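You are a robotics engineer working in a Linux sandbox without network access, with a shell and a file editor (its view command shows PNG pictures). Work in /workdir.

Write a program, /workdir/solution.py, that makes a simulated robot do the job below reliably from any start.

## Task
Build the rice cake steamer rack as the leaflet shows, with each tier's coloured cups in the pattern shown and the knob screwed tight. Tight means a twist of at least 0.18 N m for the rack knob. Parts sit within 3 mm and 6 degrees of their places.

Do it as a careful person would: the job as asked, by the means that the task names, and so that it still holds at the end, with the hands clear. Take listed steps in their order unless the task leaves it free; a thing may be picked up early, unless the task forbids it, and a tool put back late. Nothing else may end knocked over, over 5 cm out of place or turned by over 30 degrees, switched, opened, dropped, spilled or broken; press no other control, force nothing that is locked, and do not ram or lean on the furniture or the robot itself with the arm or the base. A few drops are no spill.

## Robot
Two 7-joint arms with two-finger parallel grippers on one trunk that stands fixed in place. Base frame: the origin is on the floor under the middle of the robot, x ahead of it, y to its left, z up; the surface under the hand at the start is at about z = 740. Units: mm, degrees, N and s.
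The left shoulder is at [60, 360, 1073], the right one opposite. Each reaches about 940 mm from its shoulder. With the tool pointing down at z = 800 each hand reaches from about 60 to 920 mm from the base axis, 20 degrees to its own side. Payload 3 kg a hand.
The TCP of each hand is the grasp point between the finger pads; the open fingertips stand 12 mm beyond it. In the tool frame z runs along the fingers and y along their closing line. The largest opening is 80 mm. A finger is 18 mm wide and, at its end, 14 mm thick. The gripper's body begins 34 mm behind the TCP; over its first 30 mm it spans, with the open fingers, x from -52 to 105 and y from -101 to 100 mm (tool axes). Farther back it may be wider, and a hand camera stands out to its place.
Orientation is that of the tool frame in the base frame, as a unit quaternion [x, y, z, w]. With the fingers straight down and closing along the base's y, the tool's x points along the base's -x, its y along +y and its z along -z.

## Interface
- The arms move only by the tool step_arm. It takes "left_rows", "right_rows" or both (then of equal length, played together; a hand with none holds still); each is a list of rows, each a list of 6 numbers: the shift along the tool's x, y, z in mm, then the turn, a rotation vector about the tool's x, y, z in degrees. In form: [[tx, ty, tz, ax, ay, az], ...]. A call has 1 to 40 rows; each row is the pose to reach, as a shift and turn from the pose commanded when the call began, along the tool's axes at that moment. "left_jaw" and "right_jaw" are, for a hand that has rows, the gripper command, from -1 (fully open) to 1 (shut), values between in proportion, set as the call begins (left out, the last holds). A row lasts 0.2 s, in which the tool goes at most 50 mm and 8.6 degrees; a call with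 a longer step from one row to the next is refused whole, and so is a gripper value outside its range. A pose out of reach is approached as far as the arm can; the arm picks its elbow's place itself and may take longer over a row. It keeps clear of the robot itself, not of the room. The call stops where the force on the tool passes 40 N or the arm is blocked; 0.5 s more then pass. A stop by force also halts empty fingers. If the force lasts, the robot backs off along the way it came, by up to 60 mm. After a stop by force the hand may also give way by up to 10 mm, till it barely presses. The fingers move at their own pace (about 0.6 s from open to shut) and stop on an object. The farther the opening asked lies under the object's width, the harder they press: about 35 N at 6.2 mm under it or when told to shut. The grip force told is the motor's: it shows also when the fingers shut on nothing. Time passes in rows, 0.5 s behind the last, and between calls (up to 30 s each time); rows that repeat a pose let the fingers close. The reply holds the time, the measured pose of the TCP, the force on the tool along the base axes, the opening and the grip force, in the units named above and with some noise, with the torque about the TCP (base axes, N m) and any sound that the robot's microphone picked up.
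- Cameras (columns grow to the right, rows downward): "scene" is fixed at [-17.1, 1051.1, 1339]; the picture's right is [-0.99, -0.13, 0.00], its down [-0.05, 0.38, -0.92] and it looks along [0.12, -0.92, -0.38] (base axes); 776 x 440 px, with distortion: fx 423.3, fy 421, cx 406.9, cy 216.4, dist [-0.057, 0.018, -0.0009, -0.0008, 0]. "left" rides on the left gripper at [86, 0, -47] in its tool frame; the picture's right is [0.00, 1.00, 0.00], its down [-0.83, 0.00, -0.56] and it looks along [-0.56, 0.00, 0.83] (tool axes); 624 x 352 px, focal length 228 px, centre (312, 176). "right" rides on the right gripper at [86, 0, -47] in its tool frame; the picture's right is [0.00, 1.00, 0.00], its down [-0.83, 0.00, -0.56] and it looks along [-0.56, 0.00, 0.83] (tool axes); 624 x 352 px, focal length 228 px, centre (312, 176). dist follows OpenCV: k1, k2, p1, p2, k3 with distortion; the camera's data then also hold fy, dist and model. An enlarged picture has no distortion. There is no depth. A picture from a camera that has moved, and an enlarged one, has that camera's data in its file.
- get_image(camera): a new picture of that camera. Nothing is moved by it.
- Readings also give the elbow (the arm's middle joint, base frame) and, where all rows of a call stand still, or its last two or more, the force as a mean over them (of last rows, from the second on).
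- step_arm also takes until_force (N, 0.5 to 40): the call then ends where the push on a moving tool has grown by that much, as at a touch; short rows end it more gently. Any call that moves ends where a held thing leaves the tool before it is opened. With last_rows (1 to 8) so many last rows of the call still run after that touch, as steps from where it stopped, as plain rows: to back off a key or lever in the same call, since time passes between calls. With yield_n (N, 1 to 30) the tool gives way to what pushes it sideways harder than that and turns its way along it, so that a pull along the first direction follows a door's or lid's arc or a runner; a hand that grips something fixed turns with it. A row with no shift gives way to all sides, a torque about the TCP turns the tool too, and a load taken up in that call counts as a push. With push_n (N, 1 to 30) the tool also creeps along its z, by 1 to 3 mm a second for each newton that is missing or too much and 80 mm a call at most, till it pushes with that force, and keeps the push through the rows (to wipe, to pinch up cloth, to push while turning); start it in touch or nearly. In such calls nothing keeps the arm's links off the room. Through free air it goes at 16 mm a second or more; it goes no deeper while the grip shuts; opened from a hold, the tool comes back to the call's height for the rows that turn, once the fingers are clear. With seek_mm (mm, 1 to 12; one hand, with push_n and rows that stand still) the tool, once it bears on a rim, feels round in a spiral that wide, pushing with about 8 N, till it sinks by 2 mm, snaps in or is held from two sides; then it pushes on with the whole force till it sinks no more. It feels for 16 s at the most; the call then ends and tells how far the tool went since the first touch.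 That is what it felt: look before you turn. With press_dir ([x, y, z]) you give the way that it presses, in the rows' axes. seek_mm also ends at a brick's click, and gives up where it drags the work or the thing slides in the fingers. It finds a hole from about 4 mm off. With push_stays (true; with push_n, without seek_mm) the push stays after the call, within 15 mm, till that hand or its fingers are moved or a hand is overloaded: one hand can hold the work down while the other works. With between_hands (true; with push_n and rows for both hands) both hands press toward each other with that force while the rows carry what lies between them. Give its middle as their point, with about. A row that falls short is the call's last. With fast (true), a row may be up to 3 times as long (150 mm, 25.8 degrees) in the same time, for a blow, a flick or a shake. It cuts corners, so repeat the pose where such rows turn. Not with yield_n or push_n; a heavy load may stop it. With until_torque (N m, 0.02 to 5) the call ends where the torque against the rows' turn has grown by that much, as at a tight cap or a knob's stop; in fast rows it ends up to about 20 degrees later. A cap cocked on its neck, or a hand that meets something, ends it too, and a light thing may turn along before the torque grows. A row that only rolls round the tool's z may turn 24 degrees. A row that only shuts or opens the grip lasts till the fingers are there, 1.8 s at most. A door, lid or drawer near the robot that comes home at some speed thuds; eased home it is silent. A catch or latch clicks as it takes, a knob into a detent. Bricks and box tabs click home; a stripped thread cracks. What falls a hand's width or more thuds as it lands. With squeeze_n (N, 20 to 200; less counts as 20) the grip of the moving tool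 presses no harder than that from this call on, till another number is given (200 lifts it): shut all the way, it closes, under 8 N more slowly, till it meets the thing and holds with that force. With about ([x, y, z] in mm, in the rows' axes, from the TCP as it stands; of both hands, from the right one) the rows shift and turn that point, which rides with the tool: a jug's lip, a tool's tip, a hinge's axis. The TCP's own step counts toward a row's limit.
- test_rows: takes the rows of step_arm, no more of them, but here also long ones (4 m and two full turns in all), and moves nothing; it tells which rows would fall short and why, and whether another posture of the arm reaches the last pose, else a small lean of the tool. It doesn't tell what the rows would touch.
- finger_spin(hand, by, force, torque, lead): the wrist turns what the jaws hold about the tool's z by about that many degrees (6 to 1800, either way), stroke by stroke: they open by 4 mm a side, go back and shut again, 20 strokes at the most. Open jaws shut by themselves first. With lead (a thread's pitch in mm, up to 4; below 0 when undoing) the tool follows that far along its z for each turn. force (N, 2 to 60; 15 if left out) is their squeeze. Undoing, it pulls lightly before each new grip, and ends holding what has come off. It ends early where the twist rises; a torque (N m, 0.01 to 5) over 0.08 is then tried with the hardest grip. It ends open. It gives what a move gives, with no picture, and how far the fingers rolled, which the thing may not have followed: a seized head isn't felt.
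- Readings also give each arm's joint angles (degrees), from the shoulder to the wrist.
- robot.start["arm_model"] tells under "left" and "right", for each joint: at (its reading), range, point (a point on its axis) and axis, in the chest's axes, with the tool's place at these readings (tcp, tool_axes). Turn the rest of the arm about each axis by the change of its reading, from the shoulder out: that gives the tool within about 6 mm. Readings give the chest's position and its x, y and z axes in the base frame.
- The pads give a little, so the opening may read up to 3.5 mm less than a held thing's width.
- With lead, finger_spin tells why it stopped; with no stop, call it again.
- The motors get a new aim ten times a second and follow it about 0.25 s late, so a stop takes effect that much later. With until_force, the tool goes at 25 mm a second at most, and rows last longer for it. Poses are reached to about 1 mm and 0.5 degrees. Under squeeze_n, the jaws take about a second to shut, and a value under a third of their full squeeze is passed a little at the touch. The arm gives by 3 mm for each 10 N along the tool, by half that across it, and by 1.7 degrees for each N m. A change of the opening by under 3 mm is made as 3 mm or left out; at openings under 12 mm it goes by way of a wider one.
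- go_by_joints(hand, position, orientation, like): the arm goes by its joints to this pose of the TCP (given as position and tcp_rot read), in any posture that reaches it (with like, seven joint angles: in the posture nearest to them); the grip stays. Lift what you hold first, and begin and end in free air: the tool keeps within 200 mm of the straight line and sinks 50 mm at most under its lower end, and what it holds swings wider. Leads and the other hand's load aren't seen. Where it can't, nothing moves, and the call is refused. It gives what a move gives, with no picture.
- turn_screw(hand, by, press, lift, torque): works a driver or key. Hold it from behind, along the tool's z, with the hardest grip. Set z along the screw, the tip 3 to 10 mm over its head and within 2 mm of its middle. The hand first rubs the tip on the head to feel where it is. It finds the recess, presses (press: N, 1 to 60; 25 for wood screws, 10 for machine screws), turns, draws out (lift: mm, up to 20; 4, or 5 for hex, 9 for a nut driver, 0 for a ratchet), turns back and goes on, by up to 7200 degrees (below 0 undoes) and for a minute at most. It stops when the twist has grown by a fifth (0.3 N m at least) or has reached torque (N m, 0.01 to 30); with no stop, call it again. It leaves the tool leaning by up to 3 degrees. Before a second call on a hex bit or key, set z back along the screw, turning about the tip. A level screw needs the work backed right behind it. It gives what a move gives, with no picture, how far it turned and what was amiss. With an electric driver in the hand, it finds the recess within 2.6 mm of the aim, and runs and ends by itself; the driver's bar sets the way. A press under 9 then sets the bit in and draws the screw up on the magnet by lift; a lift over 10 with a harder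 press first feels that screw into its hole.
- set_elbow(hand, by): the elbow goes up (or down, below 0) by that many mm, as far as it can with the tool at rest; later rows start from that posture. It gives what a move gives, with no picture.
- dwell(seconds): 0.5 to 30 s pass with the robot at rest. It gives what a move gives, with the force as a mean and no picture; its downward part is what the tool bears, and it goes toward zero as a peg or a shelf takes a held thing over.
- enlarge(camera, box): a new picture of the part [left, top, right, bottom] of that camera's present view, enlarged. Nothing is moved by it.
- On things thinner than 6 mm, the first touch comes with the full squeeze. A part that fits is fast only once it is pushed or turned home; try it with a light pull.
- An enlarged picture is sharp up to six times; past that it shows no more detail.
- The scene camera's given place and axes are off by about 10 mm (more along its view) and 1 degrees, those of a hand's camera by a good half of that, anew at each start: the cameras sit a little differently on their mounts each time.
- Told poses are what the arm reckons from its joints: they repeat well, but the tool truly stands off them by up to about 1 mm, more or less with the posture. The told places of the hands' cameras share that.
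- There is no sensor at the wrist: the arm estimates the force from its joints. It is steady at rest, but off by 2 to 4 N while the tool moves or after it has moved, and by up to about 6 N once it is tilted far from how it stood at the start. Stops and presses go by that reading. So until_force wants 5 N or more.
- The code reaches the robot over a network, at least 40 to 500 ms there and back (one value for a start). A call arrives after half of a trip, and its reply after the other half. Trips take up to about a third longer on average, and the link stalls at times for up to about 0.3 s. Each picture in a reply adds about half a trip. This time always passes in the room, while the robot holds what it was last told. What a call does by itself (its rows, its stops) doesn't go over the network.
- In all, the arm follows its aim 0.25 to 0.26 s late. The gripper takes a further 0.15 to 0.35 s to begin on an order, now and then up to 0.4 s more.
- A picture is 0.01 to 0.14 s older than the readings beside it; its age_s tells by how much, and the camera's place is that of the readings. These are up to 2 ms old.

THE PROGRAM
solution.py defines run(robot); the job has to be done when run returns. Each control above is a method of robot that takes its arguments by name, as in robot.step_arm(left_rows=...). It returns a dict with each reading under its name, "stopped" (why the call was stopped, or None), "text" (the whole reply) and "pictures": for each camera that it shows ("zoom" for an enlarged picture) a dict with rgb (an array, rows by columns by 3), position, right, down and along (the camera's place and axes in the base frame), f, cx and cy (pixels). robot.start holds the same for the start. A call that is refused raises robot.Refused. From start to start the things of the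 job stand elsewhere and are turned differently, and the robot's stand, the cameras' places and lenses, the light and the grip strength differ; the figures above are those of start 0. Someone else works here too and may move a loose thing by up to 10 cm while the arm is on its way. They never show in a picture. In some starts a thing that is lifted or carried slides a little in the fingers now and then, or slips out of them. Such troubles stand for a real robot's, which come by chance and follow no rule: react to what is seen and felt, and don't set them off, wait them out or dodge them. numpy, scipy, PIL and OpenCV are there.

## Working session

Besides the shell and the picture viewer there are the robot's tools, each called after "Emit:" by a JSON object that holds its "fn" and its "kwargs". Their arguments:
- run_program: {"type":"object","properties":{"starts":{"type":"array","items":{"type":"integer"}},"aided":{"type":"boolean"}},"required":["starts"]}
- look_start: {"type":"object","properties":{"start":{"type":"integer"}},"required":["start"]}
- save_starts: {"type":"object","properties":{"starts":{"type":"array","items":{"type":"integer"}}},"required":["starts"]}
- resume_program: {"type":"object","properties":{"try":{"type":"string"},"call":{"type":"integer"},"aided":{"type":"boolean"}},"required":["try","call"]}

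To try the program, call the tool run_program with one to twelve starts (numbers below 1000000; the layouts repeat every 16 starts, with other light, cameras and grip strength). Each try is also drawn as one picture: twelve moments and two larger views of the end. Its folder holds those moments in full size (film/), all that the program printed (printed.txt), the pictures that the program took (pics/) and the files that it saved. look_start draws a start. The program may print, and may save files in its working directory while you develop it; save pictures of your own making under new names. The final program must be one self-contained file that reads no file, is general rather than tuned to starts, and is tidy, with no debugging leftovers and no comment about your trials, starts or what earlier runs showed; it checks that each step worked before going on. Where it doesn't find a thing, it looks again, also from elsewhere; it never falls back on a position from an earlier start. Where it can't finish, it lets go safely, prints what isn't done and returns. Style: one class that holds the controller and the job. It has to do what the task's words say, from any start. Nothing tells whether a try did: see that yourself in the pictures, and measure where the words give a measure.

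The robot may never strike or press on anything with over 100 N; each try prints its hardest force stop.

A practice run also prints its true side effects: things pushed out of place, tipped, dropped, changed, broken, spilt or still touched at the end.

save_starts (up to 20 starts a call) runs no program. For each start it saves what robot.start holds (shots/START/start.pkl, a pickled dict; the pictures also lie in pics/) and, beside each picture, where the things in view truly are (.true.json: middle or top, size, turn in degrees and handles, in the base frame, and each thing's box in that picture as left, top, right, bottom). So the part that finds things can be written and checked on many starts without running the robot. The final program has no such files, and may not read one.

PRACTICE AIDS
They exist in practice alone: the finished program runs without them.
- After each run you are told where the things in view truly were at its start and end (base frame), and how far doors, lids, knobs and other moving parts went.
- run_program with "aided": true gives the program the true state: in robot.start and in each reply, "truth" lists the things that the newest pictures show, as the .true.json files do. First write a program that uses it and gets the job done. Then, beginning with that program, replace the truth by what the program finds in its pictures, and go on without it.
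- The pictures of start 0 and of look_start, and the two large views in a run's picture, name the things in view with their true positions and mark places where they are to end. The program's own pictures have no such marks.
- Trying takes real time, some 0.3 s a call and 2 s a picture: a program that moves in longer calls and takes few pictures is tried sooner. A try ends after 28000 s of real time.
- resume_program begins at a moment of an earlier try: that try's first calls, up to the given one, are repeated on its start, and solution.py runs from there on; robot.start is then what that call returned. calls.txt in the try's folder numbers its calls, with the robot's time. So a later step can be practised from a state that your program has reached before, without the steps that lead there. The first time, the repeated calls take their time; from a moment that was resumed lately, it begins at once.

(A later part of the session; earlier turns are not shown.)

Emit:
{"fn": "run_program", "kwargs": {"starts": [32,33,37], "aided": true}}

```text
start 32: the program ran to its end; ended at 1347 s after 826 calls; force stops 0; side effects: none; picture: runs/012_start32/film.png
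truly, at the start (base frame, mm): steamer rack base middle [574.0, -172.0, 800.0], turned -87.0 degrees; pink cake cup middle [672.0, 172.0, 762.0], turned -108.0 degrees; green cake cup middle [405.0, 122.0, 762.0], turned 64.0 degrees; pink cake cup middle [715.0, 254.0, 759.0], turned 135.0 degrees; green cake cup middle [498.0, 126.0, 762.0], turned -90.0 degrees; pink cake cup middle [492.0, 206.0, 762.0], turned 55.0 degrees; green cake cup middle [688.0, 19.0, 762.0], turned 125.0 degrees; yellow cake cup middle [485.0, 18.0, 762.0], turned 95.0 degrees; yellow cake cup middle [696.0, 92.0, 762.0], turned 6.0 degrees; purple cake cup middle [413.0, 337.0, 754.0], turned -49.0 degrees; yellow cake cup middle [564.0, 46.0, 762.0], turned -172.0 degrees; yellow cake cup middle [576.0, 318.0, 754.0], turned -161.0 degrees; purple cake cup middle [580.0, 209.0, 762.0], turned -90.0 degrees; spacer tube middle [405.0, -233.0, 766.0], turned 18.0 degrees; steamer rack tier middle [598.0, -442.0, 767.0], turned 29.0 degrees; rack knob middle [367.0, -406.0, 755.0], turned -8.0 degrees
truly, at the end (base frame, mm): steamer rack base middle [572.0, -171.0, 800.0], turned -86.0 degrees; green cake cup middle [568.0, -105.0, 770.0], turned 89.0 degrees; pink cake cup middle [513.0, -142.0, 770.0], turned -114.0 degrees; green cake cup middle [520.0, -206.0, 770.0], turned 154.0 degrees; pink cake cup middle [575.0, -236.0, 770.0], turned -11.0 degrees; yellow cake cup middle [627.0, -200.0, 826.0], turned 64.0 degrees; yellow cake cup middle [567.0, -106.0, 826.0], turned 9.0 degrees; purple cake cup middle [517.0, -205.0, 826.0], turned -25.0 degrees; yellow cake cup middle [575.0, -236.0, 826.0], turned -178.0 degrees; yellow cake cup middle [515.0, -141.0, 826.0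], turned -147.0 degrees; purple cake cup middle [623.0, -136.0, 826.0], turned -118.0 degrees; steamer rack tier middle [572.0, -171.0, 827.0], turned 33.0 degrees; rack knob middle [572.0, -171.0, 861.0], turned -46.0 degrees; white cake box inner wall middle [408.0, 610.0, 741.0], turned to -0.0 degrees (shut 90.0, open 0.0); white cake box wall top middle [435.0, 610.0, 741.0], turned to -0.0 degrees (shut 90.0, open 0.0); white cake box front wall middle [463.0, 610.0, 741.0], turned to -0.0 degrees (shut 90.0, open 0.0)
truly, parts that move: white cake box inner wall turns from 90 (shut) to 0 (open) degrees: -0 at the start, -0 to -0 on the way, -0 at the end; white cake box wall top turns from 90 (shut) to 0 (open) degrees: -0 at the start, -0 to -0 on the way, -0 at the end; white cake box front wall turns from 90 (shut) to 0 (open) degrees: -0 at the start, -0 to -0 on the way, -0 at the end
286 Setback: a cup is not in its place
331 Setback: there is no room to grip the cup
410 Setback: a cup is not in its place
449 Setback: there is no room to grip the cup
478 Setback: there is no way to take the cup
527 Setback: the hand met something on its way to the cup
558 Setback: there is no way to take the cup
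595 Setback: there is no way to take the cup
631 Setback: there is no way to take the cup
676 Setback: there is no room to grip the cup
705 Setback: there is no way to take the cup
772 Setback: there is no way to take the cup
943 Setback: the right arm fell short
1347 The rack is built.
real 2392 s, 826 calls

start 33: the program ran to its end; ended at 887 s after 496 calls; force stops 0; side effects: none; picture: runs/012_start33/film.png
truly, at the start (base frame, mm): steamer rack base middle [552.0, -80.0, 800.0], turned -101.0 degrees; pink cake cup middle [377.0, 219.0, 762.0], turned -39.0 degrees; green cake cup middle [306.0, 117.0, 754.0], turned -10.0 degrees; pink cake cup middle [677.0, 365.0, 758.0], turned 34.0 degrees; green cake cup middle [661.0, 194.0, 762.0], turned 101.0 degrees; pink cake cup middle [326.0, 304.0, 759.0], turned 33.0 degrees; green cake cup middle [619.0, 97.0, 759.0], turned 28.0 degrees; yellow cake cup middle [474.0, 96.0, 759.0], turned 75.0 degrees; yellow cake cup middle [813.0, 223.0, 754.0], turned 158.0 degrees; purple cake cup middle [464.0, 429.0, 754.0], turned -8.0 degrees; yellow cake cup middle [591.0, 401.0, 754.0], turned -125.0 degrees; yellow cake cup middle [349.0, 401.0, 754.0], turned 110.0 degrees; purple cake cup middle [541.0, 313.0, 762.0], turned -90.0 degrees; spacer tube middle [350.0, -181.0, 750.0], turned -2.0 degrees; steamer rack tier middle [537.0, -360.0, 767.0], turned -94.0 degrees; steamer leaflet middle [849.0, -83.0, 873.0], turned -105.0 degrees
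truly, at the end (base frame, mm): steamer rack base middle [555.0, -78.0, 800.0], turned -106.0 degrees; pink cake cup middle [538.0, -142.0, 770.0], turned -105.0 degrees; green cake cup middle [491.0, -94.0, 770.0], turned 55.0 degrees; green cake cup middle [600.0, -125.0, 770.0], turned 75.0 degrees; pink cake cup middle [508.0, -32.0, 770.0], turned 164.0 degrees; green cake cup middle [571.0, -16.0, 770.0], turned 52.0 degrees; yellow cake cup middle [573.0, -15.0, 826.0], turned 80.0 degrees; yellow cake cup middle [538.0, -139.0, 826.0], turned 122.0 degrees; purple cake cup middle [617.0, -62.0, 826.0], turned -33.0 degrees; yellow cake cup middle [599.0, -123.0, 826.0], turned -170.0 degrees; yellow cake cup middle [512.0, -33.0, 826.0], turned -46.0 degrees; purple cake cup middle [492.0, -93.0, 826.0], turned -85.0 degrees; steamer rack tier middle [555.0, -78.0, 827.0], turned -46.0 degrees; rack knob middle [555.0, -78.0, 861.0], turned 30.0 degrees; white cake box right front ear middle [411.0, 600.0, 741.0], turned to -0.0 degrees (shut 90.0, open 0.0); white cake box right side middle [518.0, 600.0, 741.0], turned to -0.0 degrees (shut 90.0, open 0.0)
truly, parts that move: white cake box right back ear turns from 90 (shut) to 0 (open) degrees: 0 at the start, 0 to 0 on the way, 0 at the end; white cake box right front ear turns from 90 (shut) to 0 (open) degrees: -0 at the start, -0 to -0 on the way, -0 at the end; white cake box right side turns from 90 (shut) to 0 (open) degrees: -0 at the start, -0 to -0 on the way, -0 at the end
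887 The rack is built.
real 1686 s, 496 calls

start 37: the program ran to its end; ended at 1062 s after 590 calls; force stops 0; side effects: none; picture: runs/012_start37/film.png
truly, at the start (base frame, mm): steamer rack base middle [579.0, 29.0, 800.0], turned -89.0 degrees; pink cake cup middle [484.0, 409.0, 758.0], turned -89.0 degrees; green cake cup middle [520.0, 206.0, 762.0], turned -80.0 degrees; pink cake cup middle [702.0, 466.0, 754.0], turned -131.0 degrees; green cake cup middle [488.0, 285.0, 762.0], turned 170.0 degrees; pink cake cup middle [608.0, 211.0, 762.0], turned -151.0 degrees; green cake cup middle [672.0, 293.0, 762.0], turned 69.0 degrees; yellow cake cup middle [353.0, 211.0, 758.0], turned 13.0 degrees; yellow cake cup middle [403.0, 465.0, 754.0], turned 129.0 degrees; purple cake cup middle [653.0, 366.0, 762.0], turned 179.0 degrees; yellow cake cup middle [598.0, 475.0, 754.0], turned -108.0 degrees; yellow cake cup middle [416.0, 308.0, 762.0], turned 11.0 degrees; purple cake cup middle [572.0, 355.0, 762.0], turned -90.0 degrees; steamer rack tier middle [616.0, -330.0, 767.0], turned 8.0 degrees; rack knob middle [566.0, -116.0, 755.0], turned 55.0 degrees; steamer leaflet middle [888.0, 27.0, 873.0], turned -75.0 degrees
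truly, at the end (base frame, mm): steamer rack base middle [577.0, 30.0, 800.0], turned -87.0 degrees; green cake cup middle [522.0, -5.0, 770.0], turned -27.0 degrees; pink cake cup middle [519.0, 60.0, 770.0], turned 152.0 degrees; green cake cup middle [635.0, 2.0, 770.0], turned 163.0 degrees; pink cake cup middle [582.0, -33.0, 770.0], turned 136.0 degrees; green cake cup middle [573.0, 95.0, 770.0], turned 71.0 degrees; yellow cake cup middle [579.0, -35.0, 826.0], turned 54.0 degrees; yellow cake cup middle [523.0, 61.0, 826.0], turned 3.0 degrees; purple cake cup middle [634.0, 63.0, 826.0], turned 132.0 degrees; yellow cake cup middle [577.0, 95.0, 826.0], turned -87.0 degrees; yellow cake cup middle [635.0, -1.0, 826.0], turned -4.0 degrees; purple cake cup middle [524.0, -1.0, 826.0], turned -67.0 degrees; steamer rack tier middle [578.0, 30.0, 827.0], turned 31.0 degrees; rack knob middle [577.0, 30.0, 861.0], turned 28.0 degrees; white cake box right front ear middle [461.0, 649.0, 741.0], turned to -0.0 degrees (shut 90.0, open 0.0); white cake box right side middle [568.0, 649.0, 741.0], turned to -0.0 degrees (shut 90.0, open 0.0)
truly, parts that move: white cake box right side turns from 90 (shut) to 0 (open) degrees: -0 at the start, -0 to -0 on the way, -0 at the end; white cake box right front ear turns from 90 (shut) to 0 (open) degrees: -0 at the start, -0 to -0 on the way, -0 at the end
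244 Setback: no pink cup is in sight
308 Setback: the cup cannot be put in place as it is held
428 Setback: the spacer slipped out of the fingers
1062 The rack is built.
real 2076 s, 590 calls
```

```bash
cd /workdir && ls runs | tail -4 && wc runs/012_*/dev.txt && cut -c1-200 runs/012_start33/dev.txt | head -150
```

```text
011_start5
012_start32
012_start33
012_start37
   850  14682  84753 runs/012_start32/dev.txt
   389   6310  36414 runs/012_start33/dev.txt
   569   9647  55391 runs/012_start37/dev.txt
  1808  30639 176558 total
  59.7 #35 SURVEY 1 rack [552.6 -80.5 755. ] -101.37 leaflet (array([755.9, -47.4, 740. ]), 234) mounts {'right': array([ 3.9,  8.4, -3.8,  0.1,  0. , -0.5]), 'left': array([  3.9,   0.9, -12.8,  -0.2
  59.7 #35       tier [ 537.6 -360.7  767.2] tilt0.1 q-1.00 m1.79 err[ 0.6 -0.7  0.2] T.tilt0 T.yaw-94
  59.7 #35      pink cup [677.3 365.2 757.4] tilt17.1 q0.87 m1.47 err[ 0.3  0.2 -0.6] T.tilt17 T.yaw34
  59.7 #35      pink cup [376.3 218.1 761.8] tilt2.5 q0.82 m1.42 err[-0.7 -0.9 -0.2] T.tilt0 T.yaw-39
  59.7 #35      pink cup [324.5 303.5 758.5] tilt16.8 q0.75 m1.35 err[-1.5 -0.5 -0.5] T.tilt25 T.yaw33
  59.7 #35      purple cup [542.3 313.  763. ] tilt7.5 q0.85 m1.45 err[1.3 0.  1. ] T.tilt0 T.yaw-90
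  59.7 #35      purple cup [463.1 429.2 753.1] tilt1.5 q0.68 m1.28 err[-0.9  0.2 -0.9] T.tilt0 T.yaw-8
  59.7 #35      green cup [661.7 193.7 761.6] tilt5.4 q0.90 m1.50 err[ 0.7 -0.3 -0.4] T.tilt0 T.yaw101
  59.7 #35      green cup [619.4  95.9 759.2] tilt27.3 q0.84 m1.44 err[ 0.4 -1.1  0.2] T.tilt25 T.yaw28
  59.7 #35      green cup [306.8 115.8 754.7] tilt1.8 q0.82 m1.42 err[ 0.8 -1.2  0.7] T.tilt0 T.yaw-10
  59.7 #35      yellow cup [347.8 400.6 754. ] tilt1.1 q0.87 m1.47 err[-1.2 -0.4  0. ] T.tilt0 T.yaw110
  59.7 #35      yellow cup [474.1  94.9 759.5] tilt25.0 q0.86 m1.46 err[ 0.1 -1.1  0.5] T.tilt24 T.yaw75
  59.7 #35      yellow cup [589.9 400.5 754.5] tilt1.8 q0.78 m1.38 err[-1.1 -0.5  0.5] T.tilt0 T.yaw-125
  59.7 #35      yellow cup [813.7 223.1 753.5] tilt2.7 q0.76 m1.36 err[ 0.7  0.1 -0.5] T.tilt0 T.yaw158
  59.7 #35       knob [ 360.  -304.4  761.8] tilt9.2 q0.90 m1.39 err[-0.  -0.4 -1.2] T.tilt0 T.yaw57
  59.7 #35       spacer [ 349.9 -181.1  750. ] tilt92.6 q0.79 m0.86 err[-0.1 -0.1 -0. ] T.tilt90 T.yaw-2
  59.7 #35 PLAN 1 ('left', 'green cup [661.7 193.7 761.6] tilt5.4 q0.90', 'pitch 0', 64, np.float64(2.0))
  75.7 #37     fit 1 (4, 2.5, 6) green cup [661.6 193.1 760.6] tilt2.6 q1.00 err[ 0.6 -0.9 -1.4] T.tilt0 T.yaw101
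  75.7 #37     fit 1 (4, 0.5, 0.2) green cup [662.5 189.5 754.1] tilt0.0 q0.67 err[ 1.5 -4.5 -7.9] T.tilt0 T.yaw101
  75.7 #37     fit 1 (4, 0.5, 0.2) green cup [660.9 194.  762. ] tilt0.0 q0.88 err[-0.1  0.  -0. ] T.tilt0 T.yaw101
  78.3 #39     fit 2 (4, 2.5, 6) green cup [661.5 193.3 761.1] tilt1.2 q0.93 err[ 0.5 -0.7 -0.9] T.tilt0 T.yaw101
  78.3 #39     fit 2 (4, 0.5, 0.2) green cup [663.4 189.9 754.1] tilt0.0 q0.54 err[ 2.4 -4.1 -7.9] T.tilt0 T.yaw101
  78.3 #39     fit 2 (4, 0.5, 0.2) green cup [661.1 193.8 761.8] tilt0.0 q0.89 err[ 0.1 -0.2 -0.2] T.tilt0 T.yaw101
  86.0 #43   shut cup [661.7, 193.4, 774.3] 45.40 17.90
  91.1 #46   track True 14 [552.4 -80.6 755. ] -101.40 -101.40 err[ 0.4 -0.6  0. ] T.tilt0 T.yaw-101
  91.1 #46   hold before [-0.1 -0.  11.8] [0.0, 0.0, -1.0]
  91.1 #46     fit 1 (2, 2, 4) green cup [ 598.9 -123.9  893.5] tilt0.4 q0.79 err[-0.1 -2.9 -1.5] T.tilt0 T.yaw80
  91.1 #46   hold [-0.9 -0.7 13.6] [-0.007, -0.0, -1.0] 45.10
  98.4 #50   ring True [0.  0.5 0.2] [1.0, 1.9, -0.2] joints [ 32.  54.  12.  81. -13.  46. -33.]
 102.1 #53   track True 14 [552.3 -80.7 755. ] -101.43 -101.43 err[ 0.3 -0.7  0. ] T.tilt0 T.yaw-101
 102.1 #53     fit 1 (4, 3, 5) green cup [ 600.4 -122.6  769.6] tilt1.4 q0.90 err[ 0.4 -0.6 -0.4] T.tilt0 T.yaw80
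 102.1 #53   sits True green 1 off [ 0.1  0.5 -0.4]
 102.1 #53 PLAN 1 ('left', 'pink cup [376.3 218.1 761.8] tilt2.5 q0.82', 'pitch 0', 64, np.float64(2.1))
 105.8 #55     fit 1 (4, 2.5, 6) pink cup [377.2 217.7 761.6] tilt2.1 q1.00 err[ 0.2 -1.3 -0.4] T.tilt0 T.yaw-39
 105.8 #55     fit 1 (4, 0.5, 0.2) pink cup [377.  213.8 754.1] tilt0.0 q0.57 err[ 0.  -5.2 -7.9] T.tilt0 T.yaw-39
 105.8 #55     fit 1 (4, 0.5, 0.2) pink cup [377.1 218.3 762.1] tilt0.0 q0.93 err[ 0.1 -0.7  0.1] T.tilt0 T.yaw-39
 108.3 #57     fit 2 (4, 2.5, 6) pink cup [377.2 217.9 761.1] tilt0.9 q0.91 err[ 0.2 -1.1 -0.9] T.tilt0 T.yaw-39
 108.3 #57     fit 2 (4, 0.5, 0.2) pink cup [377.2 213.4 754.1] tilt0.0 q0.46 err[ 0.2 -5.6 -7.9] T.tilt0 T.yaw-39
 108.3 #57     fit 2 (4, 0.5, 0.2) pink cup [377.  218.4 761.8] tilt0.0 q0.88 err[ 0.  -0.6 -0.2] T.tilt0 T.yaw-39
 117.5 #62   shut cup [376.7, 218.5, 774.2] 44.20 17.60
 122.8 #65   track True 14 [552.3 -80.2 755. ] -101.38 -101.38 err[ 0.3 -0.2  0. ] T.tilt0 T.yaw-101
 122.8 #65   hold before [-0.2  0.  11.9] [0.0, 0.0, -1.0]
 122.8 #65     fit 1 (2, 2, 4) pink cup [ 537.1 -145.5  894. ] tilt0.3 q0.80 err[-1.9 -1.5 -2. ] T.tilt1 T.yaw-101
 122.8 #65   hold [-1.7 -0.9 13.8] [-0.008, 0.003, -1.0] 44.00
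 133.5 #72   ring True [ 0.3 -0.1  0.9] [-0.3, 2.4, 0.5] joints [ 33.  49.  16.  90. -17.  43. -76.]
 136.9 #75   track True 14 [552.4 -80.2 755. ] -101.40 -101.40 err[ 0.4 -0.2  0. ] T.tilt0 T.yaw-101
 136.9 #75     fit 1 (4, 3, 5) pink cup [ 540.9 -142.8  769.3] tilt1.2 q0.93 err[-0.1 -0.8 -0.7] T.tilt0 T.yaw-100
 136.9 #75   sits True pink 0 off [ 1.2  0.1 -0.7]
 136.9 #75 PLAN 1 ('left', 'pink cup [677.3 365.2 757.4] tilt17.1 q0.87', 'pitch 0', 64, np.float64(2.9))
 143.1 #77     fit 1 (4, 2.5, 6) pink cup [676.8 364.9 758. ] tilt14.9 q0.95 err[-0.2 -0.1 -0. ] T.tilt17 T.yaw34
 143.1 #77     fit 1 (4, 0.5, 0.2) pink cup [678.5 366.2 754. ] tilt0.0 q0.78 err[ 1.5  1.2 -4. ] T.tilt17 T.yaw34
 143.1 #77     fit 1 (4, 0.5, 0.2) pink cup [675.3 364.7 762. ] tilt0.0 q0.58 err[-1.7 -0.3  4. ] T.tilt17 T.yaw34
 145.8 #79     fit 2 (4, 2.5, 6) pink cup [676.9 364.7 757.4] tilt16.2 q0.89 err[-0.1 -0.3 -0.6] T.tilt17 T.yaw34
 145.8 #79     fit 2 (4, 0.5, 0.2) pink cup [678.5 365.3 754. ] tilt0.0 q0.42 err[ 1.5  0.3 -4. ] T.tilt17 T.yaw34
 145.8 #79     fit 2 (4, 0.5, 0.2) pink cup [674.8 364.  762. ] tilt0.0 q0.37 err[-2.2 -1.   4. ] T.tilt17 T.yaw34
 157.2 #86   shut cup [679.2, 366.8, 768.9] 43.70 17.70
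 165.0 #89   track True 14 [552.4 -80.6 755. ] -101.33 -101.33 err[ 0.4 -0.6  0. ] T.tilt0 T.yaw-101
 165.0 #89   hold before [-0.1  0.  11.8] [0.0, 0.0, -1.0]
 165.0 #89     fit 1 (2, 2, 4) pink cup [613.1 -61.6 897.8] tilt1.6 q0.63 err[-0.9 -1.6 -1.2] T.tilt1 T.yaw-117
 165.0 #89     fit 1 (3, 3, 6) pink cup [612.7 -62.2 897.4] tilt1.5 q0.61 err[-1.3 -2.2 -1.6] T.tilt1 T.yaw-117
 165.0 #89     fit 1 (3, 3, 6) pink cup [612.4 -61.5 896.8] tilt2.6 q0.57 err[-1.6 -1.5 -2.2] T.tilt1 T.yaw-117
 165.0 #89     fit 1 (3, 3, 6) pink cup [612.2 -63.6 896.4] tilt1.4 q0.58 err[-1.8 -3.6 -2.6] T.tilt1 T.yaw-117
 165.0 #89     fit 1 (3, 3, 6) pink cup [611.6 -64.1 894.1] tilt8.6 q0.51 err[-2.4 -4.1 -4.9] T.tilt1 T.yaw-117
 165.0 #89     fit 1 (3, 3, 6) pink cup [614.3 -58.9 900. ] tilt4.0 q0.46 err[0.3 1.1 1. ] T.tilt1 T.yaw-117
 165.0 #89     fit 1 (3, 3, 6) pink cup [612.9 -60.7 897.3] tilt6.0 q0.36 err[-1.1 -0.7 -1.7] T.tilt1 T.yaw-117
 165.0 #89   hold [-1.1 -1.4 12.4] [-0.023, 0.026, -0.999] 43.80
 173.5 #94   ring True [-0.1 -0.2  0.3] [-0.4, 0.8, 0.8] joints [ 25.  49.  14.  92. -14.  40. -77.]
 176.9 #97   track True 14 [552.2 -80.6 755. ] -101.31 -101.31 err[ 0.2 -0.6  0. ] T.tilt0 T.yaw-101
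 176.9 #97     fit 1 (4, 3, 5) pink cup [614.3 -61.  769.4] tilt2.8 q0.85 err[ 0.3 -1.  -0.6] T.tilt0 T.yaw-118
 176.9 #97   sits True pink 2 off [ 1.4 -0.9 -0.6]
 176.9 #97 PLAN 1 ('left', 'green cup [306.8 115.8 754.7] tilt1.8 q0.82', 'pitch 0', 64, np.float64(2.5))
 180.4 #99     fit 1 (4, 2.5, 6) green cup [306.4 116.  754.4] tilt1.1 q1.00 err[ 0.4 -1.   0.4] T.tilt0 T.yaw-10
 180.4 #99     fit 1 (4, 0.5, 0.2) green cup [306.5 116.1 754.1] tilt0.0 q1.00 err[ 0.5 -0.9  0.1] T.tilt0 T.yaw-10
 180.4 #99     fit 1 (4, 0.5, 0.2) green cup [306.5 118.7 762. ] tilt0.0 q0.60 err[0.5 1.7 8. ] T.tilt0 T.yaw-10
 183.1 #101     fit 2 (4, 2.5, 6) green cup [306.3 115.8 753.4] tilt0.5 q0.84 err[ 0.3 -1.2 -0.6] T.tilt0 T.yaw-10
 183.1 #101     fit 2 (4, 0.5, 0.2) green cup [306.3 116.1 753.8] tilt0.0 q0.83 err[ 0.3 -0.9 -0.2] T.tilt0 T.yaw-10
 183.1 #101     fit 2 (4, 0.5, 0.2) green cup [306.1 119.  761.9] tilt0.0 q0.35 err[0.1 2.  7.9] T.tilt0 T.yaw-10
 191.2 #105   shut cup [306.6, 115.7, 765.9] 44.50 20.00
 196.7 #108   track True 14 [552.8 -80.5 755. ] -101.44 -101.44 err[ 0.8 -0.5  0. ] T.tilt0 T.yaw-101
 196.7 #108   hold before [ 0.5 -0.  12.1] [0.0, 0.0, -1.0]
 196.7 #108     fit 1 (2, 2, 4) green cup [ 492.8 -101.2  894.8] tilt2.0 q0.55 err[ 1.8 -1.2 -1.2] T.tilt0 T.yaw58
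 196.7 #108     fit 1 (3, 3, 6) green cup [ 493.5 -101.7  894. ] tilt1.3 q0.63 err[ 2.5 -1.7 -2. ] T.tilt0 T.yaw58
 196.7 #108     fit 1 (3, 3, 6) green cup [ 494.3 -102.3  893.1] tilt0.1 q0.63 err[ 3.3 -2.3 -2.9] T.tilt0 T.yaw58
 196.7 #108     fit 1 (3, 3, 6) green cup [ 494.7 -102.3  892.3] tilt3.3 q0.60 err[ 3.7 -2.3 -3.7] T.tilt0 T.yaw58
 196.7 #108     fit 1 (3, 3, 6) green cup [ 495.9 -102.9  890.3] tilt9.9 q0.53 err[ 4.9 -2.9 -5.7] T.tilt0 T.yaw58
 196.7 #108     fit 1 (3, 3, 6) green cup [ 490.7 -100.   897.4] tilt7.0 q0.44 err[-0.3 -0.   1.4] T.tilt0 T.yaw58
 196.7 #108     fit 1 (3, 3, 6) green cup [ 493.  -101.5  894.4] tilt2.3 q0.61 err[ 2.  -1.5 -1.6] T.tilt0 T.yaw58
 196.7 #108   hold [-2.2 -0.6 14.9] [-0.002, 0.002, -1.0] 44.30
 204.1 #112   ring True [ 0.3 -0.4  0.3] [-1.4, 2.7, -1.8] joints [ 31.  40.  17. 107. -19.  35.  38.]
 207.5 #115   track True 14 [552.5 -80.6 755. ] -101.45 -101.45 err[ 0.5 -0.6  0. ] T.tilt0 T.yaw-101
 207.5 #115     fit 1 (4, 3, 5) green cup [ 490.2 -100.3  770. ] tilt1.9 q1.00 err[ 0.2 -1.3 -0. ] T.tilt0 T.yaw58
 207.5 #115   sits True green 5 off [-1.6  0.7 -0. ]
 207.5 #115 PLAN 1 ('left', 'green cup [619.4  95.9 759.2] tilt27.3 q0.84', 'pitch -8', 64, np.float64(3.4))
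 211.1 #117     fit 1 (4, 2.5, 6) green cup [619.3  96.  757.8] tilt23.7 q0.98 err[ 0.3 -1.  -1.2] T.tilt25 T.yaw28
 211.1 #117     fit 1 (4, 0.5, 0.2) green cup [619.1  94.  754. ] tilt0.0 q0.64 err[ 0.1 -3.  -5. ] T.tilt25 T.yaw28
 211.1 #117     fit 1 (4, 0.5, 0.2) green cup [619.3  95.5 762. ] tilt0.0 q0.39 err[ 0.3 -1.5  3. ] T.tilt25 T.yaw28
 213.8 #119     fit 2 (4, 2.5, 6) green cup [619.1  95.8 757.3] tilt23.9 q0.95 err[ 0.1 -1.2 -1.7] T.tilt25 T.yaw28
 213.8 #119     fit 2 (4, 0.5, 0.2) green cup [619.   95.3 754. ] tilt0.0 q0.39 err[-0.  -1.7 -5. ] T.tilt25 T.yaw28
 220.8 #122   shut cup [619.0, 91.1, 768.3] 44.80 18.60
 225.4 #125   track True 14 [552.9 -81.  755. ] -101.34 -101.34 err[ 0.9 -1.   0. ] T.tilt0 T.yaw-101
 225.4 #125   hold before [ 1.7 -0.  12.1] [-0.139, 0.0, -0.99]
 225.4 #125     fit 1 (2, 2, 4) green cup [566.2 -20.2 901.9] tilt0.6 q0.57 err[ 1.2 -3.2 -2.1] T.tilt1 T.yaw58
 225.4 #125     fit 1 (3, 3, 6) green cup [567.1 -21.2 901.3] tilt0.5 q0.62 err[ 2.1 -4.2 -2.7] T.tilt1 T.yaw58
 225.4 #125     fit 1 (3, 3, 6) green cup [567.9 -22.1 900.3] tilt2.4 q0.64 err[ 2.9 -5.1 -3.7] T.tilt1 T.yaw58
 225.4 #125     fit 1 (3, 3, 6) green cup [568.  -22.5 899.9] tilt3.5 q0.60 err[ 3.  -5.5 -4.1] T.tilt1 T.yaw58
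 225.4 #125     fit 1 (3, 3, 6) green cup [568.2 -23.9 898. ] tilt8.4 q0.57 err[ 3.2 -6.9 -6. ] T.tilt1 T.yaw58
 225.4 #125     fit 1 (3, 3, 6) green cup [565.4 -19.  903.1] tilt2.8 q0.55 err[ 0.4 -2.  -0.9] T.tilt1 T.yaw58
 225.4 #125     fit 1 (3, 3, 6) green cup [563.3 -18.9 897.9] tilt15.8 q0.16 err[-1.7 -1.9 -6.1] T.tilt1 T.yaw58
 225.4 #125   hold [-1.6 -0.7 14. ] [-0.108, 0.016, -0.994] 44.80
 236.4 #132   ring True [ 0.3 -0.6  0.9] [-0.2, 1.1, 1.8] joints [ 16.  40.  19. 112. -23.  26. -11.]
 239.8 #135   track True 14 [552.8 -80.3 755. ] -101.23 -101.23 err[ 0.8 -1.3  0. ] T.tilt0 T.yaw-101
 239.8 #135     fit 1 (4, 3, 5) green cup [564.2 -16.  770. ] tilt1.8 q1.00 err[ 0.2 -1.  -0. ] T.tilt0 T.yaw57
 239.8 #135   sits True green 3 off [-1.   1.5 -0. ]
 239.8 #135 PLAN 1 ('right', 'pink cup [324.5 303.5 758.5] tilt16.8 q0.75', 'pitch -8', 64, np.float64(10.7))
 251.3 #138     fit 1 (4, 2.5, 6) pink cup [325.9 305.3 758.6] tilt20.3 q0.96 err[-0.1  1.3 -0.4] T.tilt25 T.yaw33
 251.3 #138     fit 1 (4, 0.5, 0.2) pink cup [324.8 303.4 754. ] tilt0.0 q0.61 err[-1.2 -0.6 -5. ] T.tilt25 T.yaw33
 251.3 #138     fit 1 (4, 0.5, 0.2) pink cup [326.4 304.7 762. ] tilt0.0 q0.47 err[0.4 0.7 3. ] T.tilt25 T.yaw33
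 253.8 #140     fit 2 (4, 2.5, 6) pink cup [326.  305.2 758.6] tilt23.0 q0.92 err[ 0.   1.2 -0.4] T.tilt25 T.yaw33
 253.8 #140     fit 2 (4, 0.5, 0.2) pink cup [325.3 305.2 754. ] tilt0.0 q0.39 err[-0.7  1.2 -5. ] T.tilt25 T.yaw33
 253.8 #140     fit 2 (4, 0.5, 0.2) pink cup [328.2 304.9 761.9] tilt0.0 q0.37 err[2.2 0.9 2.9] T.tilt25 T.yaw33
 262.1 #144   shut cup [321.0, 305.2, 769.8] 43.80 17.00
 272.2 #147   track True 14 [553.1 -78.5 755. ] -101.58 -101.58 err[1.1 0.5 0. ] T.tilt0 T.yaw-101
 272.2 #147   hold before [ 1.9  0.  11.8] [-0.139, 0.0, -0.99]
 272.2 #147     fit 1 (2, 2, 4) pink cup [505.8 -39.3 901. ] tilt0.5 q0.72 err[ 1.8 -1.3 -2. ] T.tilt1 T.yaw171
 272.2 #147   hold [ 0.1  0.5 12.9] [-0.144, 0.008, -0.99] 43.80
 284.2 #155   ring True [0.2 0.3 0.2] [0.5, -0.8, 0.8] joints [ 44.  30.  -7. 127. -13.  22.  92.]
 287.7 #158   track True 14 [552.9 -78.3 755. ] -101.59 -101.59 err[0.9 0.7 0. ] T.tilt0 T.yaw-101
 287.7 #158     fit 1 (4, 3, 5) pink cup [503.4 -34.3 770.5] tilt1.4 q1.00 err[0.4 1.7 0.5] T.tilt0 T.yaw169
 287.7 #158   sits True pink 4 off [-1.6  1.6  0.5]
 292.2 #160   track True 140 [552.6 -78.9 755. ] -101.45 -101.45 err[0.6 0.1 0. ] T.tilt0 T.yaw-101
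 295.5 #162   track True 140 [552.8 -78.5 755. ] -101.54 -101.54 err[0.8 0.5 0. ] T.tilt0 T.yaw-101
 295.5 #162     fit 2 (4, 3, 5) pink cup [ 541.2 -140.6  770.2] tilt2.4 q0.87 err[0.2 0.4 0.2] T.tilt0 T.yaw-100
 295.5 #162   sits True pink 0 off [1.3 0.7 0.2]
 295.5 #162     fit 2 (4, 3, 5) green cup [ 600.5 -120.4  769.8] tilt1.0 q0.81 err[ 0.5  0.6 -0.2] T.tilt0 T.yaw80
 295.5 #162   sits True green 1 off [-0.1  0.6 -0.2]
 295.5 #162     fit 2 (4, 3, 5) pink cup [614.1 -58.9 769.8] tilt1.0 q0.72 err[ 0.1  0.1 -0.2] T.tilt0 T.yaw-118
 295.5 #162   sits True pink 2 off [ 0.7 -0.6 -0.2]
 295.5 #162     fit 2 (4, 3, 5) green cup [564.4 -14.3 769.3] tilt0.9 q0.81 err[ 0.4  0.7 -0.7] T.tilt0 T.yaw57
 295.5 #162   sits True green 3 off [-1.1  1.5 -0.7]
 295.5 #162     fit 2 (4, 3, 5) pink cup [503.4 -35.  770.4] tilt1.8 q0.90 err[0.4 1.  0.4] T.tilt0 T.yaw169
 295.5 #162   sits True pink 4 off [-1.5  1.2  0.4]
 295.5 #162     fit 2 (4, 3, 5) green cup [490.3 -98.4 769.5] tilt1.0 q1.00 err[ 0.3  0.6 -0.5] T.tilt0 T.yaw58
 295.5 #162   sits True green 5 off [-1.8  0.4 -0.5]
 295.5 #162 PLAN 1 ('left', ' spacer [ 349.9 -181.1  750. ] tilt87.4 q0.79', 'pitch -55', 44, np.float64(24.2))
 304.9 #165     fit 1 (4, 2.5, 6)  spacer [ 348.5 -180.7  749.9] tilt87.1 q0.55 err[-1.5  0.3 -0.1] T.tilt90 T.yaw-2
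 307.8 #167     fit 2 (4, 2.5, 6)  spacer [ 349.8 -180.9  749. ] tilt88.1 q0.63 err[-0.2  0.1 -1. ] T.tilt90 T.yaw-2
 314.4 #170   shut spacer [348.9, -197.0, 755.4] 21.10 39.20
 320.7 #173   track False 14 [552.8 -78.5 755. ] -101.54 -101.54 err[0.8 0.5 0. ] T.tilt0 T.yaw-101
 324.8 #175   track True 140 [552.1 -79.8 755. ] -101.24 -101.24 err[ 0.1 -0.8  0. ] T.tilt0 T.yaw-101
 328.1 #177   track True 140 [552.7 -79.9 755. ] -101.24 -101.24 err[ 0.7 -0.9  0. ] T.tilt0 T.yaw-101
```

View /workdir/runs/012_start32/film.png

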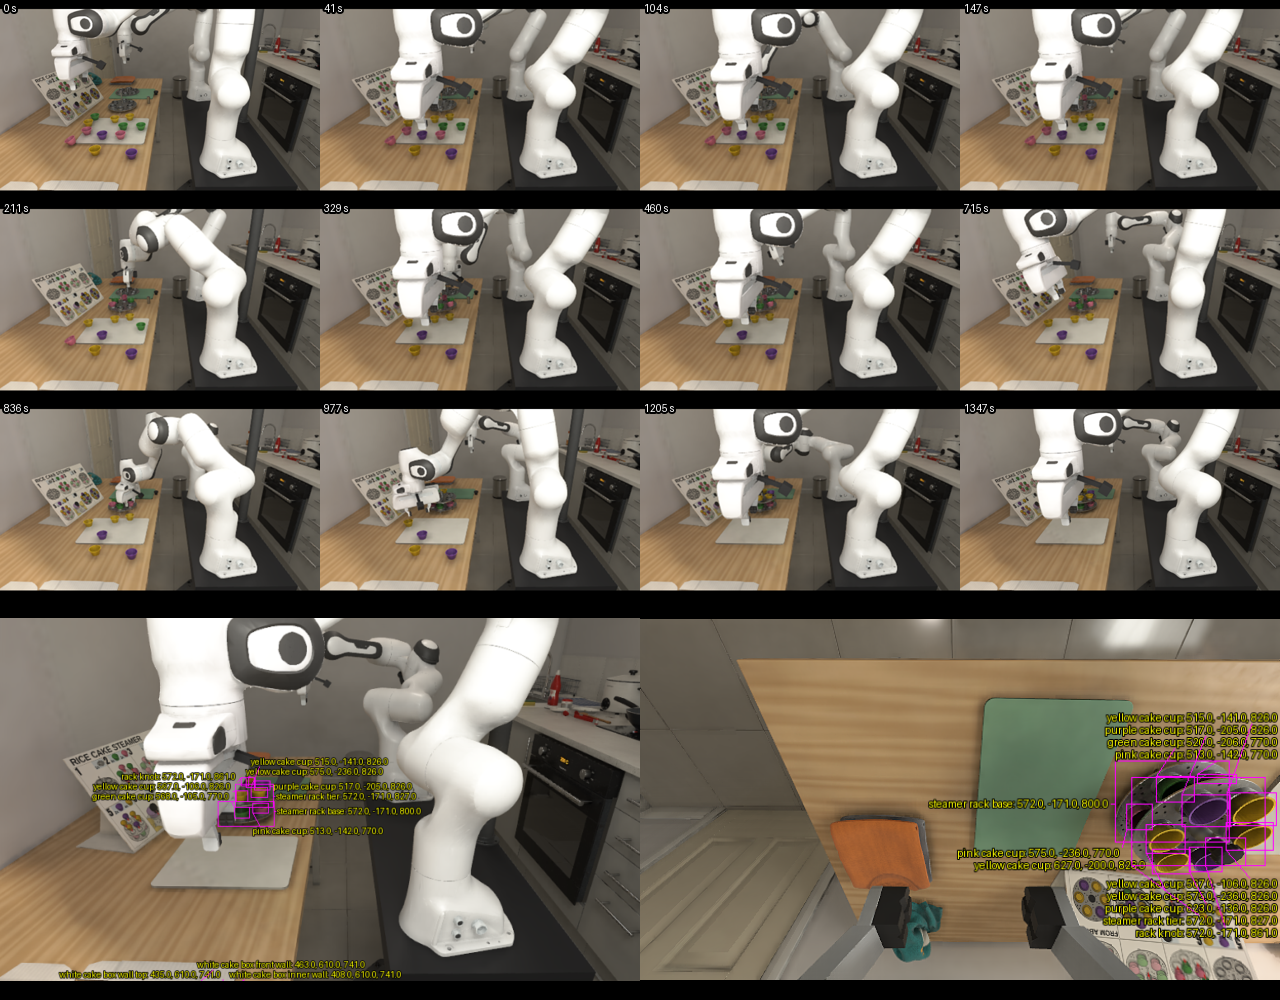

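```bash
cd /workdir && sed -n '150,400p' runs/012_start33/dev.txt | grep -v -E 'fit .*cup|sits True|track True|hold before|PLAN.*cup|shut cup' | cut -c1-260
```

```text
 331.2 #179     fit 1 (2, 2, 4)  spacer [552.4 -81.  936. ] tilt0.4 q0.87 err[ 0.4 -3.  -0. ] T.tilt178 T.yaw-18
 331.2 #179   hold [10.6 -0.6 14.6] [-0.824, 0.005, -0.566] 21.10
 344.3 #186   ROD spacer True [ 0.2 -0.1  0. ] [0.4, 0.0, 1.3]
 355.1 #192 PLAN 1 ('right', ' tier [ 537.6 -360.7  767.2] tilt0.1 q-1.00', 'pitch 0', 46, np.float64(2.5))
 366.7 #197     fit 1 (4, 2.5, 6)  tier [ 537.7 -359.8  767.3] tilt0.1 q1.00 err[0.7 0.2 0.3] T.tilt0 T.yaw-94
 369.2 #199     fit 2 (4, 2.5, 6)  tier [ 537.6 -359.3  767.3] tilt0.1 q1.00 err[0.6 0.7 0.3] T.tilt0 T.yaw-94
 380.3 #206   shut tier [537.9, -359.3, 778.1] 23.20 39.20
 385.2 #209     fit 1 (2, 2, 4)  tier [551.8 -76.1 901.5] tilt0.2 q1.00 err[-0.2  0.9  0.5] T.tilt0 T.yaw-42
 385.2 #209   hold [ 0.   0.5 10.5] [0.001, -0.001, -1.0] 23.20
 394.6 #217    reply right [553.2, -77.4, 838.3] [1.4, -1.6, -3.5] 23.00 ["stopped in row 14 (right hand): the force on the tool changed by as much as was asked; the commanded pose now lies on the row's line, as far along as the tool got"] stopped in row 14 (r
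 398.1 #217   ROD tier True [-0.1  0.2  0.8] [1.4, -1.6, -3.5]
 435.9 #239   hold [-0.8 -0.5 13.7] [-0.003, -0.014, -1.0] 43.50
 441.4 #242   ring True [-0.5  0.4  0.4] [0.9, 2.2, 0.0] joints [ 46.  47.  -5.  82.   6.  51. -53.]
 471.6 #261   hold [-1.7 -0.7 14. ] [-0.004, -0.003, -1.0] 43.80
 481.5 #268   ring True [-0.2 -0.2  0.6] [0.9, 3.6, 1.8] joints [ 48.  42.  -3.  92.   2.  46. -77.]
 507.0 #283   hold [-1.4 -0.6 13.5] [-0.015, -0.023, -1.0] 43.20
 518.0 #291   ring True [-0.3  0.1  0.2] [-0.4, 1.1, 1.0] joints [ 42.  42.  -7.  92.   8.  47. -69.]
 545.2 #309   hold [-0.8 -0.9 13.4] [-0.005, 0.018, -1.0] 43.80
 550.6 #312   ring True [-0.5  0.1 -0. ] [-1.5, 2.1, 0.9] joints [ 56.  33.  -9. 110.   6.  38.   2.]
 575.8 #330   hold [-0.3 -0.5 13.2] [-0.142, -0.001, -0.99] 45.00
 585.7 #337   ring True [0.3 0.  0.5] [-2.8, 2.0, 1.8] joints [ 42.  31.  -5. 115.  15.  29. -47.]
 615.5 #355   hold [-5.8 -0.5 13.1] [0.274, -0.022, -0.961] 45.10
 622.2 #359   ring True [ 0.1  0.4 -0.2] [0.6, 1.5, 1.1] joints [ 52.  27.  -9. 121. -23.  28. -97.]
 634.1 #366 PLAN 1 ('left', ' knob [ 360.  -304.4  761.8] tilt9.2 q0.90', 'pitch 8', 56, np.float64(0.1))
 637.6 #368     fit 1 (4, 2.5, 6)  knob [ 359.7 -306.3  761.2] tilt10.5 q0.99 err[-0.3 -2.3 -1.8] T.tilt0 T.yaw57
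 637.6 #368     fit 1 (4, 0.5, 0.2)  knob [ 359.2 -308.2  755.1] tilt0.0 q0.94 err[-0.8 -4.2 -7.9] T.tilt0 T.yaw57
 637.6 #368     fit 1 (4, 0.5, 0.2)  knob [ 359.7 -304.8  763. ] tilt0.0 q0.91 err[-0.3 -0.8 -0. ] T.tilt0 T.yaw57
 640.1 #370     fit 2 (4, 2.5, 6)  knob [ 359.6 -305.4  760.7] tilt2.8 q0.84 err[-0.4 -1.4 -2.3] T.tilt0 T.yaw57
 640.1 #370     fit 2 (4, 0.5, 0.2)  knob [ 358.7 -308.9  755.1] tilt0.0 q0.69 err[-1.3 -4.9 -7.9] T.tilt0 T.yaw57
 640.1 #370     fit 2 (4, 0.5, 0.2)  knob [ 359.7 -304.5  762.8] tilt0.0 q0.80 err[-0.3 -0.5 -0.2] T.tilt0 T.yaw57
 652.5 #378   shut knob [359.1, -304.4, 774.8] 34.20 39.10
 657.3 #381     fit 1 (2, 2, 4)  knob [552.1 -80.8 900. ] tilt2.7 q0.91 err[ 0.1 -2.8 -2. ] T.tilt0 T.yaw66
 657.3 #381   hold [-2.7 -0.7 13.3] [0.093, 0.008, -0.996] 34.20
 666.9 #389    reply left [551.9, -77.4, 880.0] [-4.6, 1.2, 7.2] 34.20 ['the left tool went since the first touch: [-0.7, -0.7, 0.0]'] 
 684.4 #390    reply left [551.9, -77.4, 880.0] [-0.1, 1.2, 3.3] 34.20 ["stopped in row 2 (left hand): the force on the tool changed by as much as was asked; the commanded pose now lies on the row's line, as far along as the tool got"] stopped in row 2 (left h
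 685.5 #390   ROD knob True [-1.3 -0.1 -1.5] [-0.1, 1.2, 3.3]
 694.9 #396     fit 2 (4, 3, 5)  knob [552.3 -78.  866.5] tilt2.6 q0.71 err[ 0.3 -1.  -1.5] T.tilt0 T.yaw66
 709.6 #405   shut knob [552.2, -76.8, 875.5] 34.10 39.10
 711.0 #406   press 20 [552.2, -76.8, 875.5] [-6.2, 8.6, 20.9] Mz 0.02
 717.3 #407   roll 240.00 twist -120.06 [-6.3, 7.3, 18.3] Mz 0.12
 718.6 #408   press 0 [552.3, -77.5, 874.7] [-0.7, 1.3, 1.3] Mz 0.09
 723.1 #410   roll -240.00 twist 119.99 [-0.2, 0.7, 1.2] Mz 0.05
 724.9 #411   shut knob [552.2, -76.9, 875.2] 34.10 39.00
 726.2 #412   press 20 [552.3, -77.0, 875.2] [-6.7, 7.7, 20.5] Mz 0.04
 732.6 #413   roll 240.00 twist -120.03 [-2.4, 4.4, 16.7] Mz 0.08
 733.9 #414   press 0 [552.5, -77.3, 874.1] [0.8, 0.5, 0.9] Mz 0.05
 738.4 #416   roll -240.13 twist 120.17 [-0.8, 1.6, -0.9] Mz 0.11
 741.3 #418   shut knob [551.6, -77.3, 875.1] 33.90 39.20
 742.6 #419   press 20 [551.6, -77.3, 875.1] [-5.7, 6.9, 19.7] Mz 0.14
 747.8 #420   roll 240.00 twist -120.26 [-2.6, 4.2, 18.9] Mz 0.10
 749.1 #421   press 0 [552.6, -76.9, 874.1] [3.5, 0.9, -0.9] Mz 0.15
 753.4 #423   roll -240.22 twist 119.81 [-0.7, 2.2, -1.3] Mz 0.19
 759.7 #428   shut knob [551.8, -77.1, 875.3] 33.90 38.80
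 761.0 #429   press 20 [551.9, -77.2, 875.3] [-6.4, 8.1, 20.2] Mz 0.06
 766.2 #430   roll 240.00 twist -119.82 [-5.9, 6.7, 18.0] Mz -0.05
 767.5 #431   press 0 [552.2, -77.7, 874.3] [0.5, 0.8, 0.9] Mz -0.10
 771.8 #433   roll -239.91 twist 120.14 [-0.6, 1.6, -1.5] Mz 0.07
 774.7 #435   shut knob [552.5, -77.4, 875.3] 33.90 38.90
 776.1 #436   press 20 [552.5, -77.4, 875.2] [-6.3, 7.8, 19.8] Mz 0.25
 781.2 #437   roll 240.00 twist -119.94 [-4.9, 5.3, 16.1] Mz 0.00
 782.5 #438   press 0 [552.2, -77.8, 874.1] [-1.9, 2.6, 3.8] Mz 0.00
 786.8 #440   roll -240.02 twist 119.81 [2.0, 3.1, 0.1] Mz 0.02
 794.2 #446   shut knob [552.3, -77.1, 875.3] 33.90 39.10
 795.6 #447   press 20 [552.4, -77.2, 875.2] [-6.8, 6.6, 20.2] Mz 0.10
 800.7 #448   roll 240.00 twist -119.81 [-7.2, 6.2, 16.8] Mz 0.03
 802.0 #449   press 0 [552.9, -77.6, 874.2] [0.5, -0.3, -0.3] Mz -0.01
 806.5 #451   roll -239.90 twist 120.04 [1.3, 1.7, 1.2] Mz 0.07
 813.9 #457   shut knob [552.2, -76.4, 875.4] 33.90 39.10
 815.3 #458   press 20 [552.2, -76.5, 875.3] [-7.3, 8.3, 19.7] Mz 0.13
 820.4 #459   roll 240.00 twist -119.93 [-4.8, 6.2, 17.0] Mz 0.12
 821.7 #460   press 0 [553.1, -76.9, 874.2] [1.7, 1.1, 2.6] Mz 0.14
 826.2 #462   roll -239.87 twist 119.94 [-0.3, 0.9, -1.8] Mz 0.08
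 830.3 #465   shut knob [552.4, -77.5, 875.5] 34.10 38.80
 831.6 #466   press 20 [552.4, -77.6, 875.4] [-7.2, 9.1, 20.2] Mz 0.07
 837.1 #467   roll 240.00 twist -119.77 [-1.9, 3.3, 14.8] Mz 0.00
 838.4 #468   press 0 [554.2, -78.1, 874.5] [3.0, 0.2, 1.0] Mz 0.03
 842.7 #470   roll -239.71 twist 119.79 [0.4, 1.8, 0.7] Mz 0.08
 845.7 #472   shut knob [551.3, -78.2, 875.8] 34.10 38.40
 847.0 #473   press 20 [551.7, -78.4, 875.8] [-5.9, 6.9, 19.5] Mz 0.03
 852.5 #474   roll 240.00 twist -119.79 [5.8, 2.6, 14.5] Mz 0.18
 853.8 #475   press 0 [553.6, -78.0, 874.6] [3.4, 2.4, 3.8] Mz 0.15
 858.1 #477   roll -240.19 twist 120.35 [0.8, 3.2, 0.1] Mz 0.15
 865.6 #483   shut knob [552.1, -77.4, 874.9] 34.10 38.30
 867.0 #484   press 20 [552.1, -77.5, 874.9] [-7.1, 7.7, 19.4] Mz 0.11
 867.0 #485    reply left [554.1, -78.7, 874.5] [-3.4, 3.1, 0.2] 34.10 ['stopped in row 4 (left hand): the torque grew by the amount asked; the commanded pose is now the measured one'] stopped in row 4 (left hand): the torque grew by the amount 
 868.5 #485   roll 240.00 twist 87.60 [-3.4, 3.1, 0.2] Mz 0.18
 869.9 #486   press 27 [555.0, -79.6, 874.3] [-6.4, 9.7, 26.3] Mz 0.16
 873.0 #488   NIP True [0.16, 0.56, 0.75]
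 874.3 #489   press 0 [555.3, -78.9, 874.2] [0.5, 2.0, 2.8] Mz 0.27
 886.8 #496 PRINT The rack is built.
```

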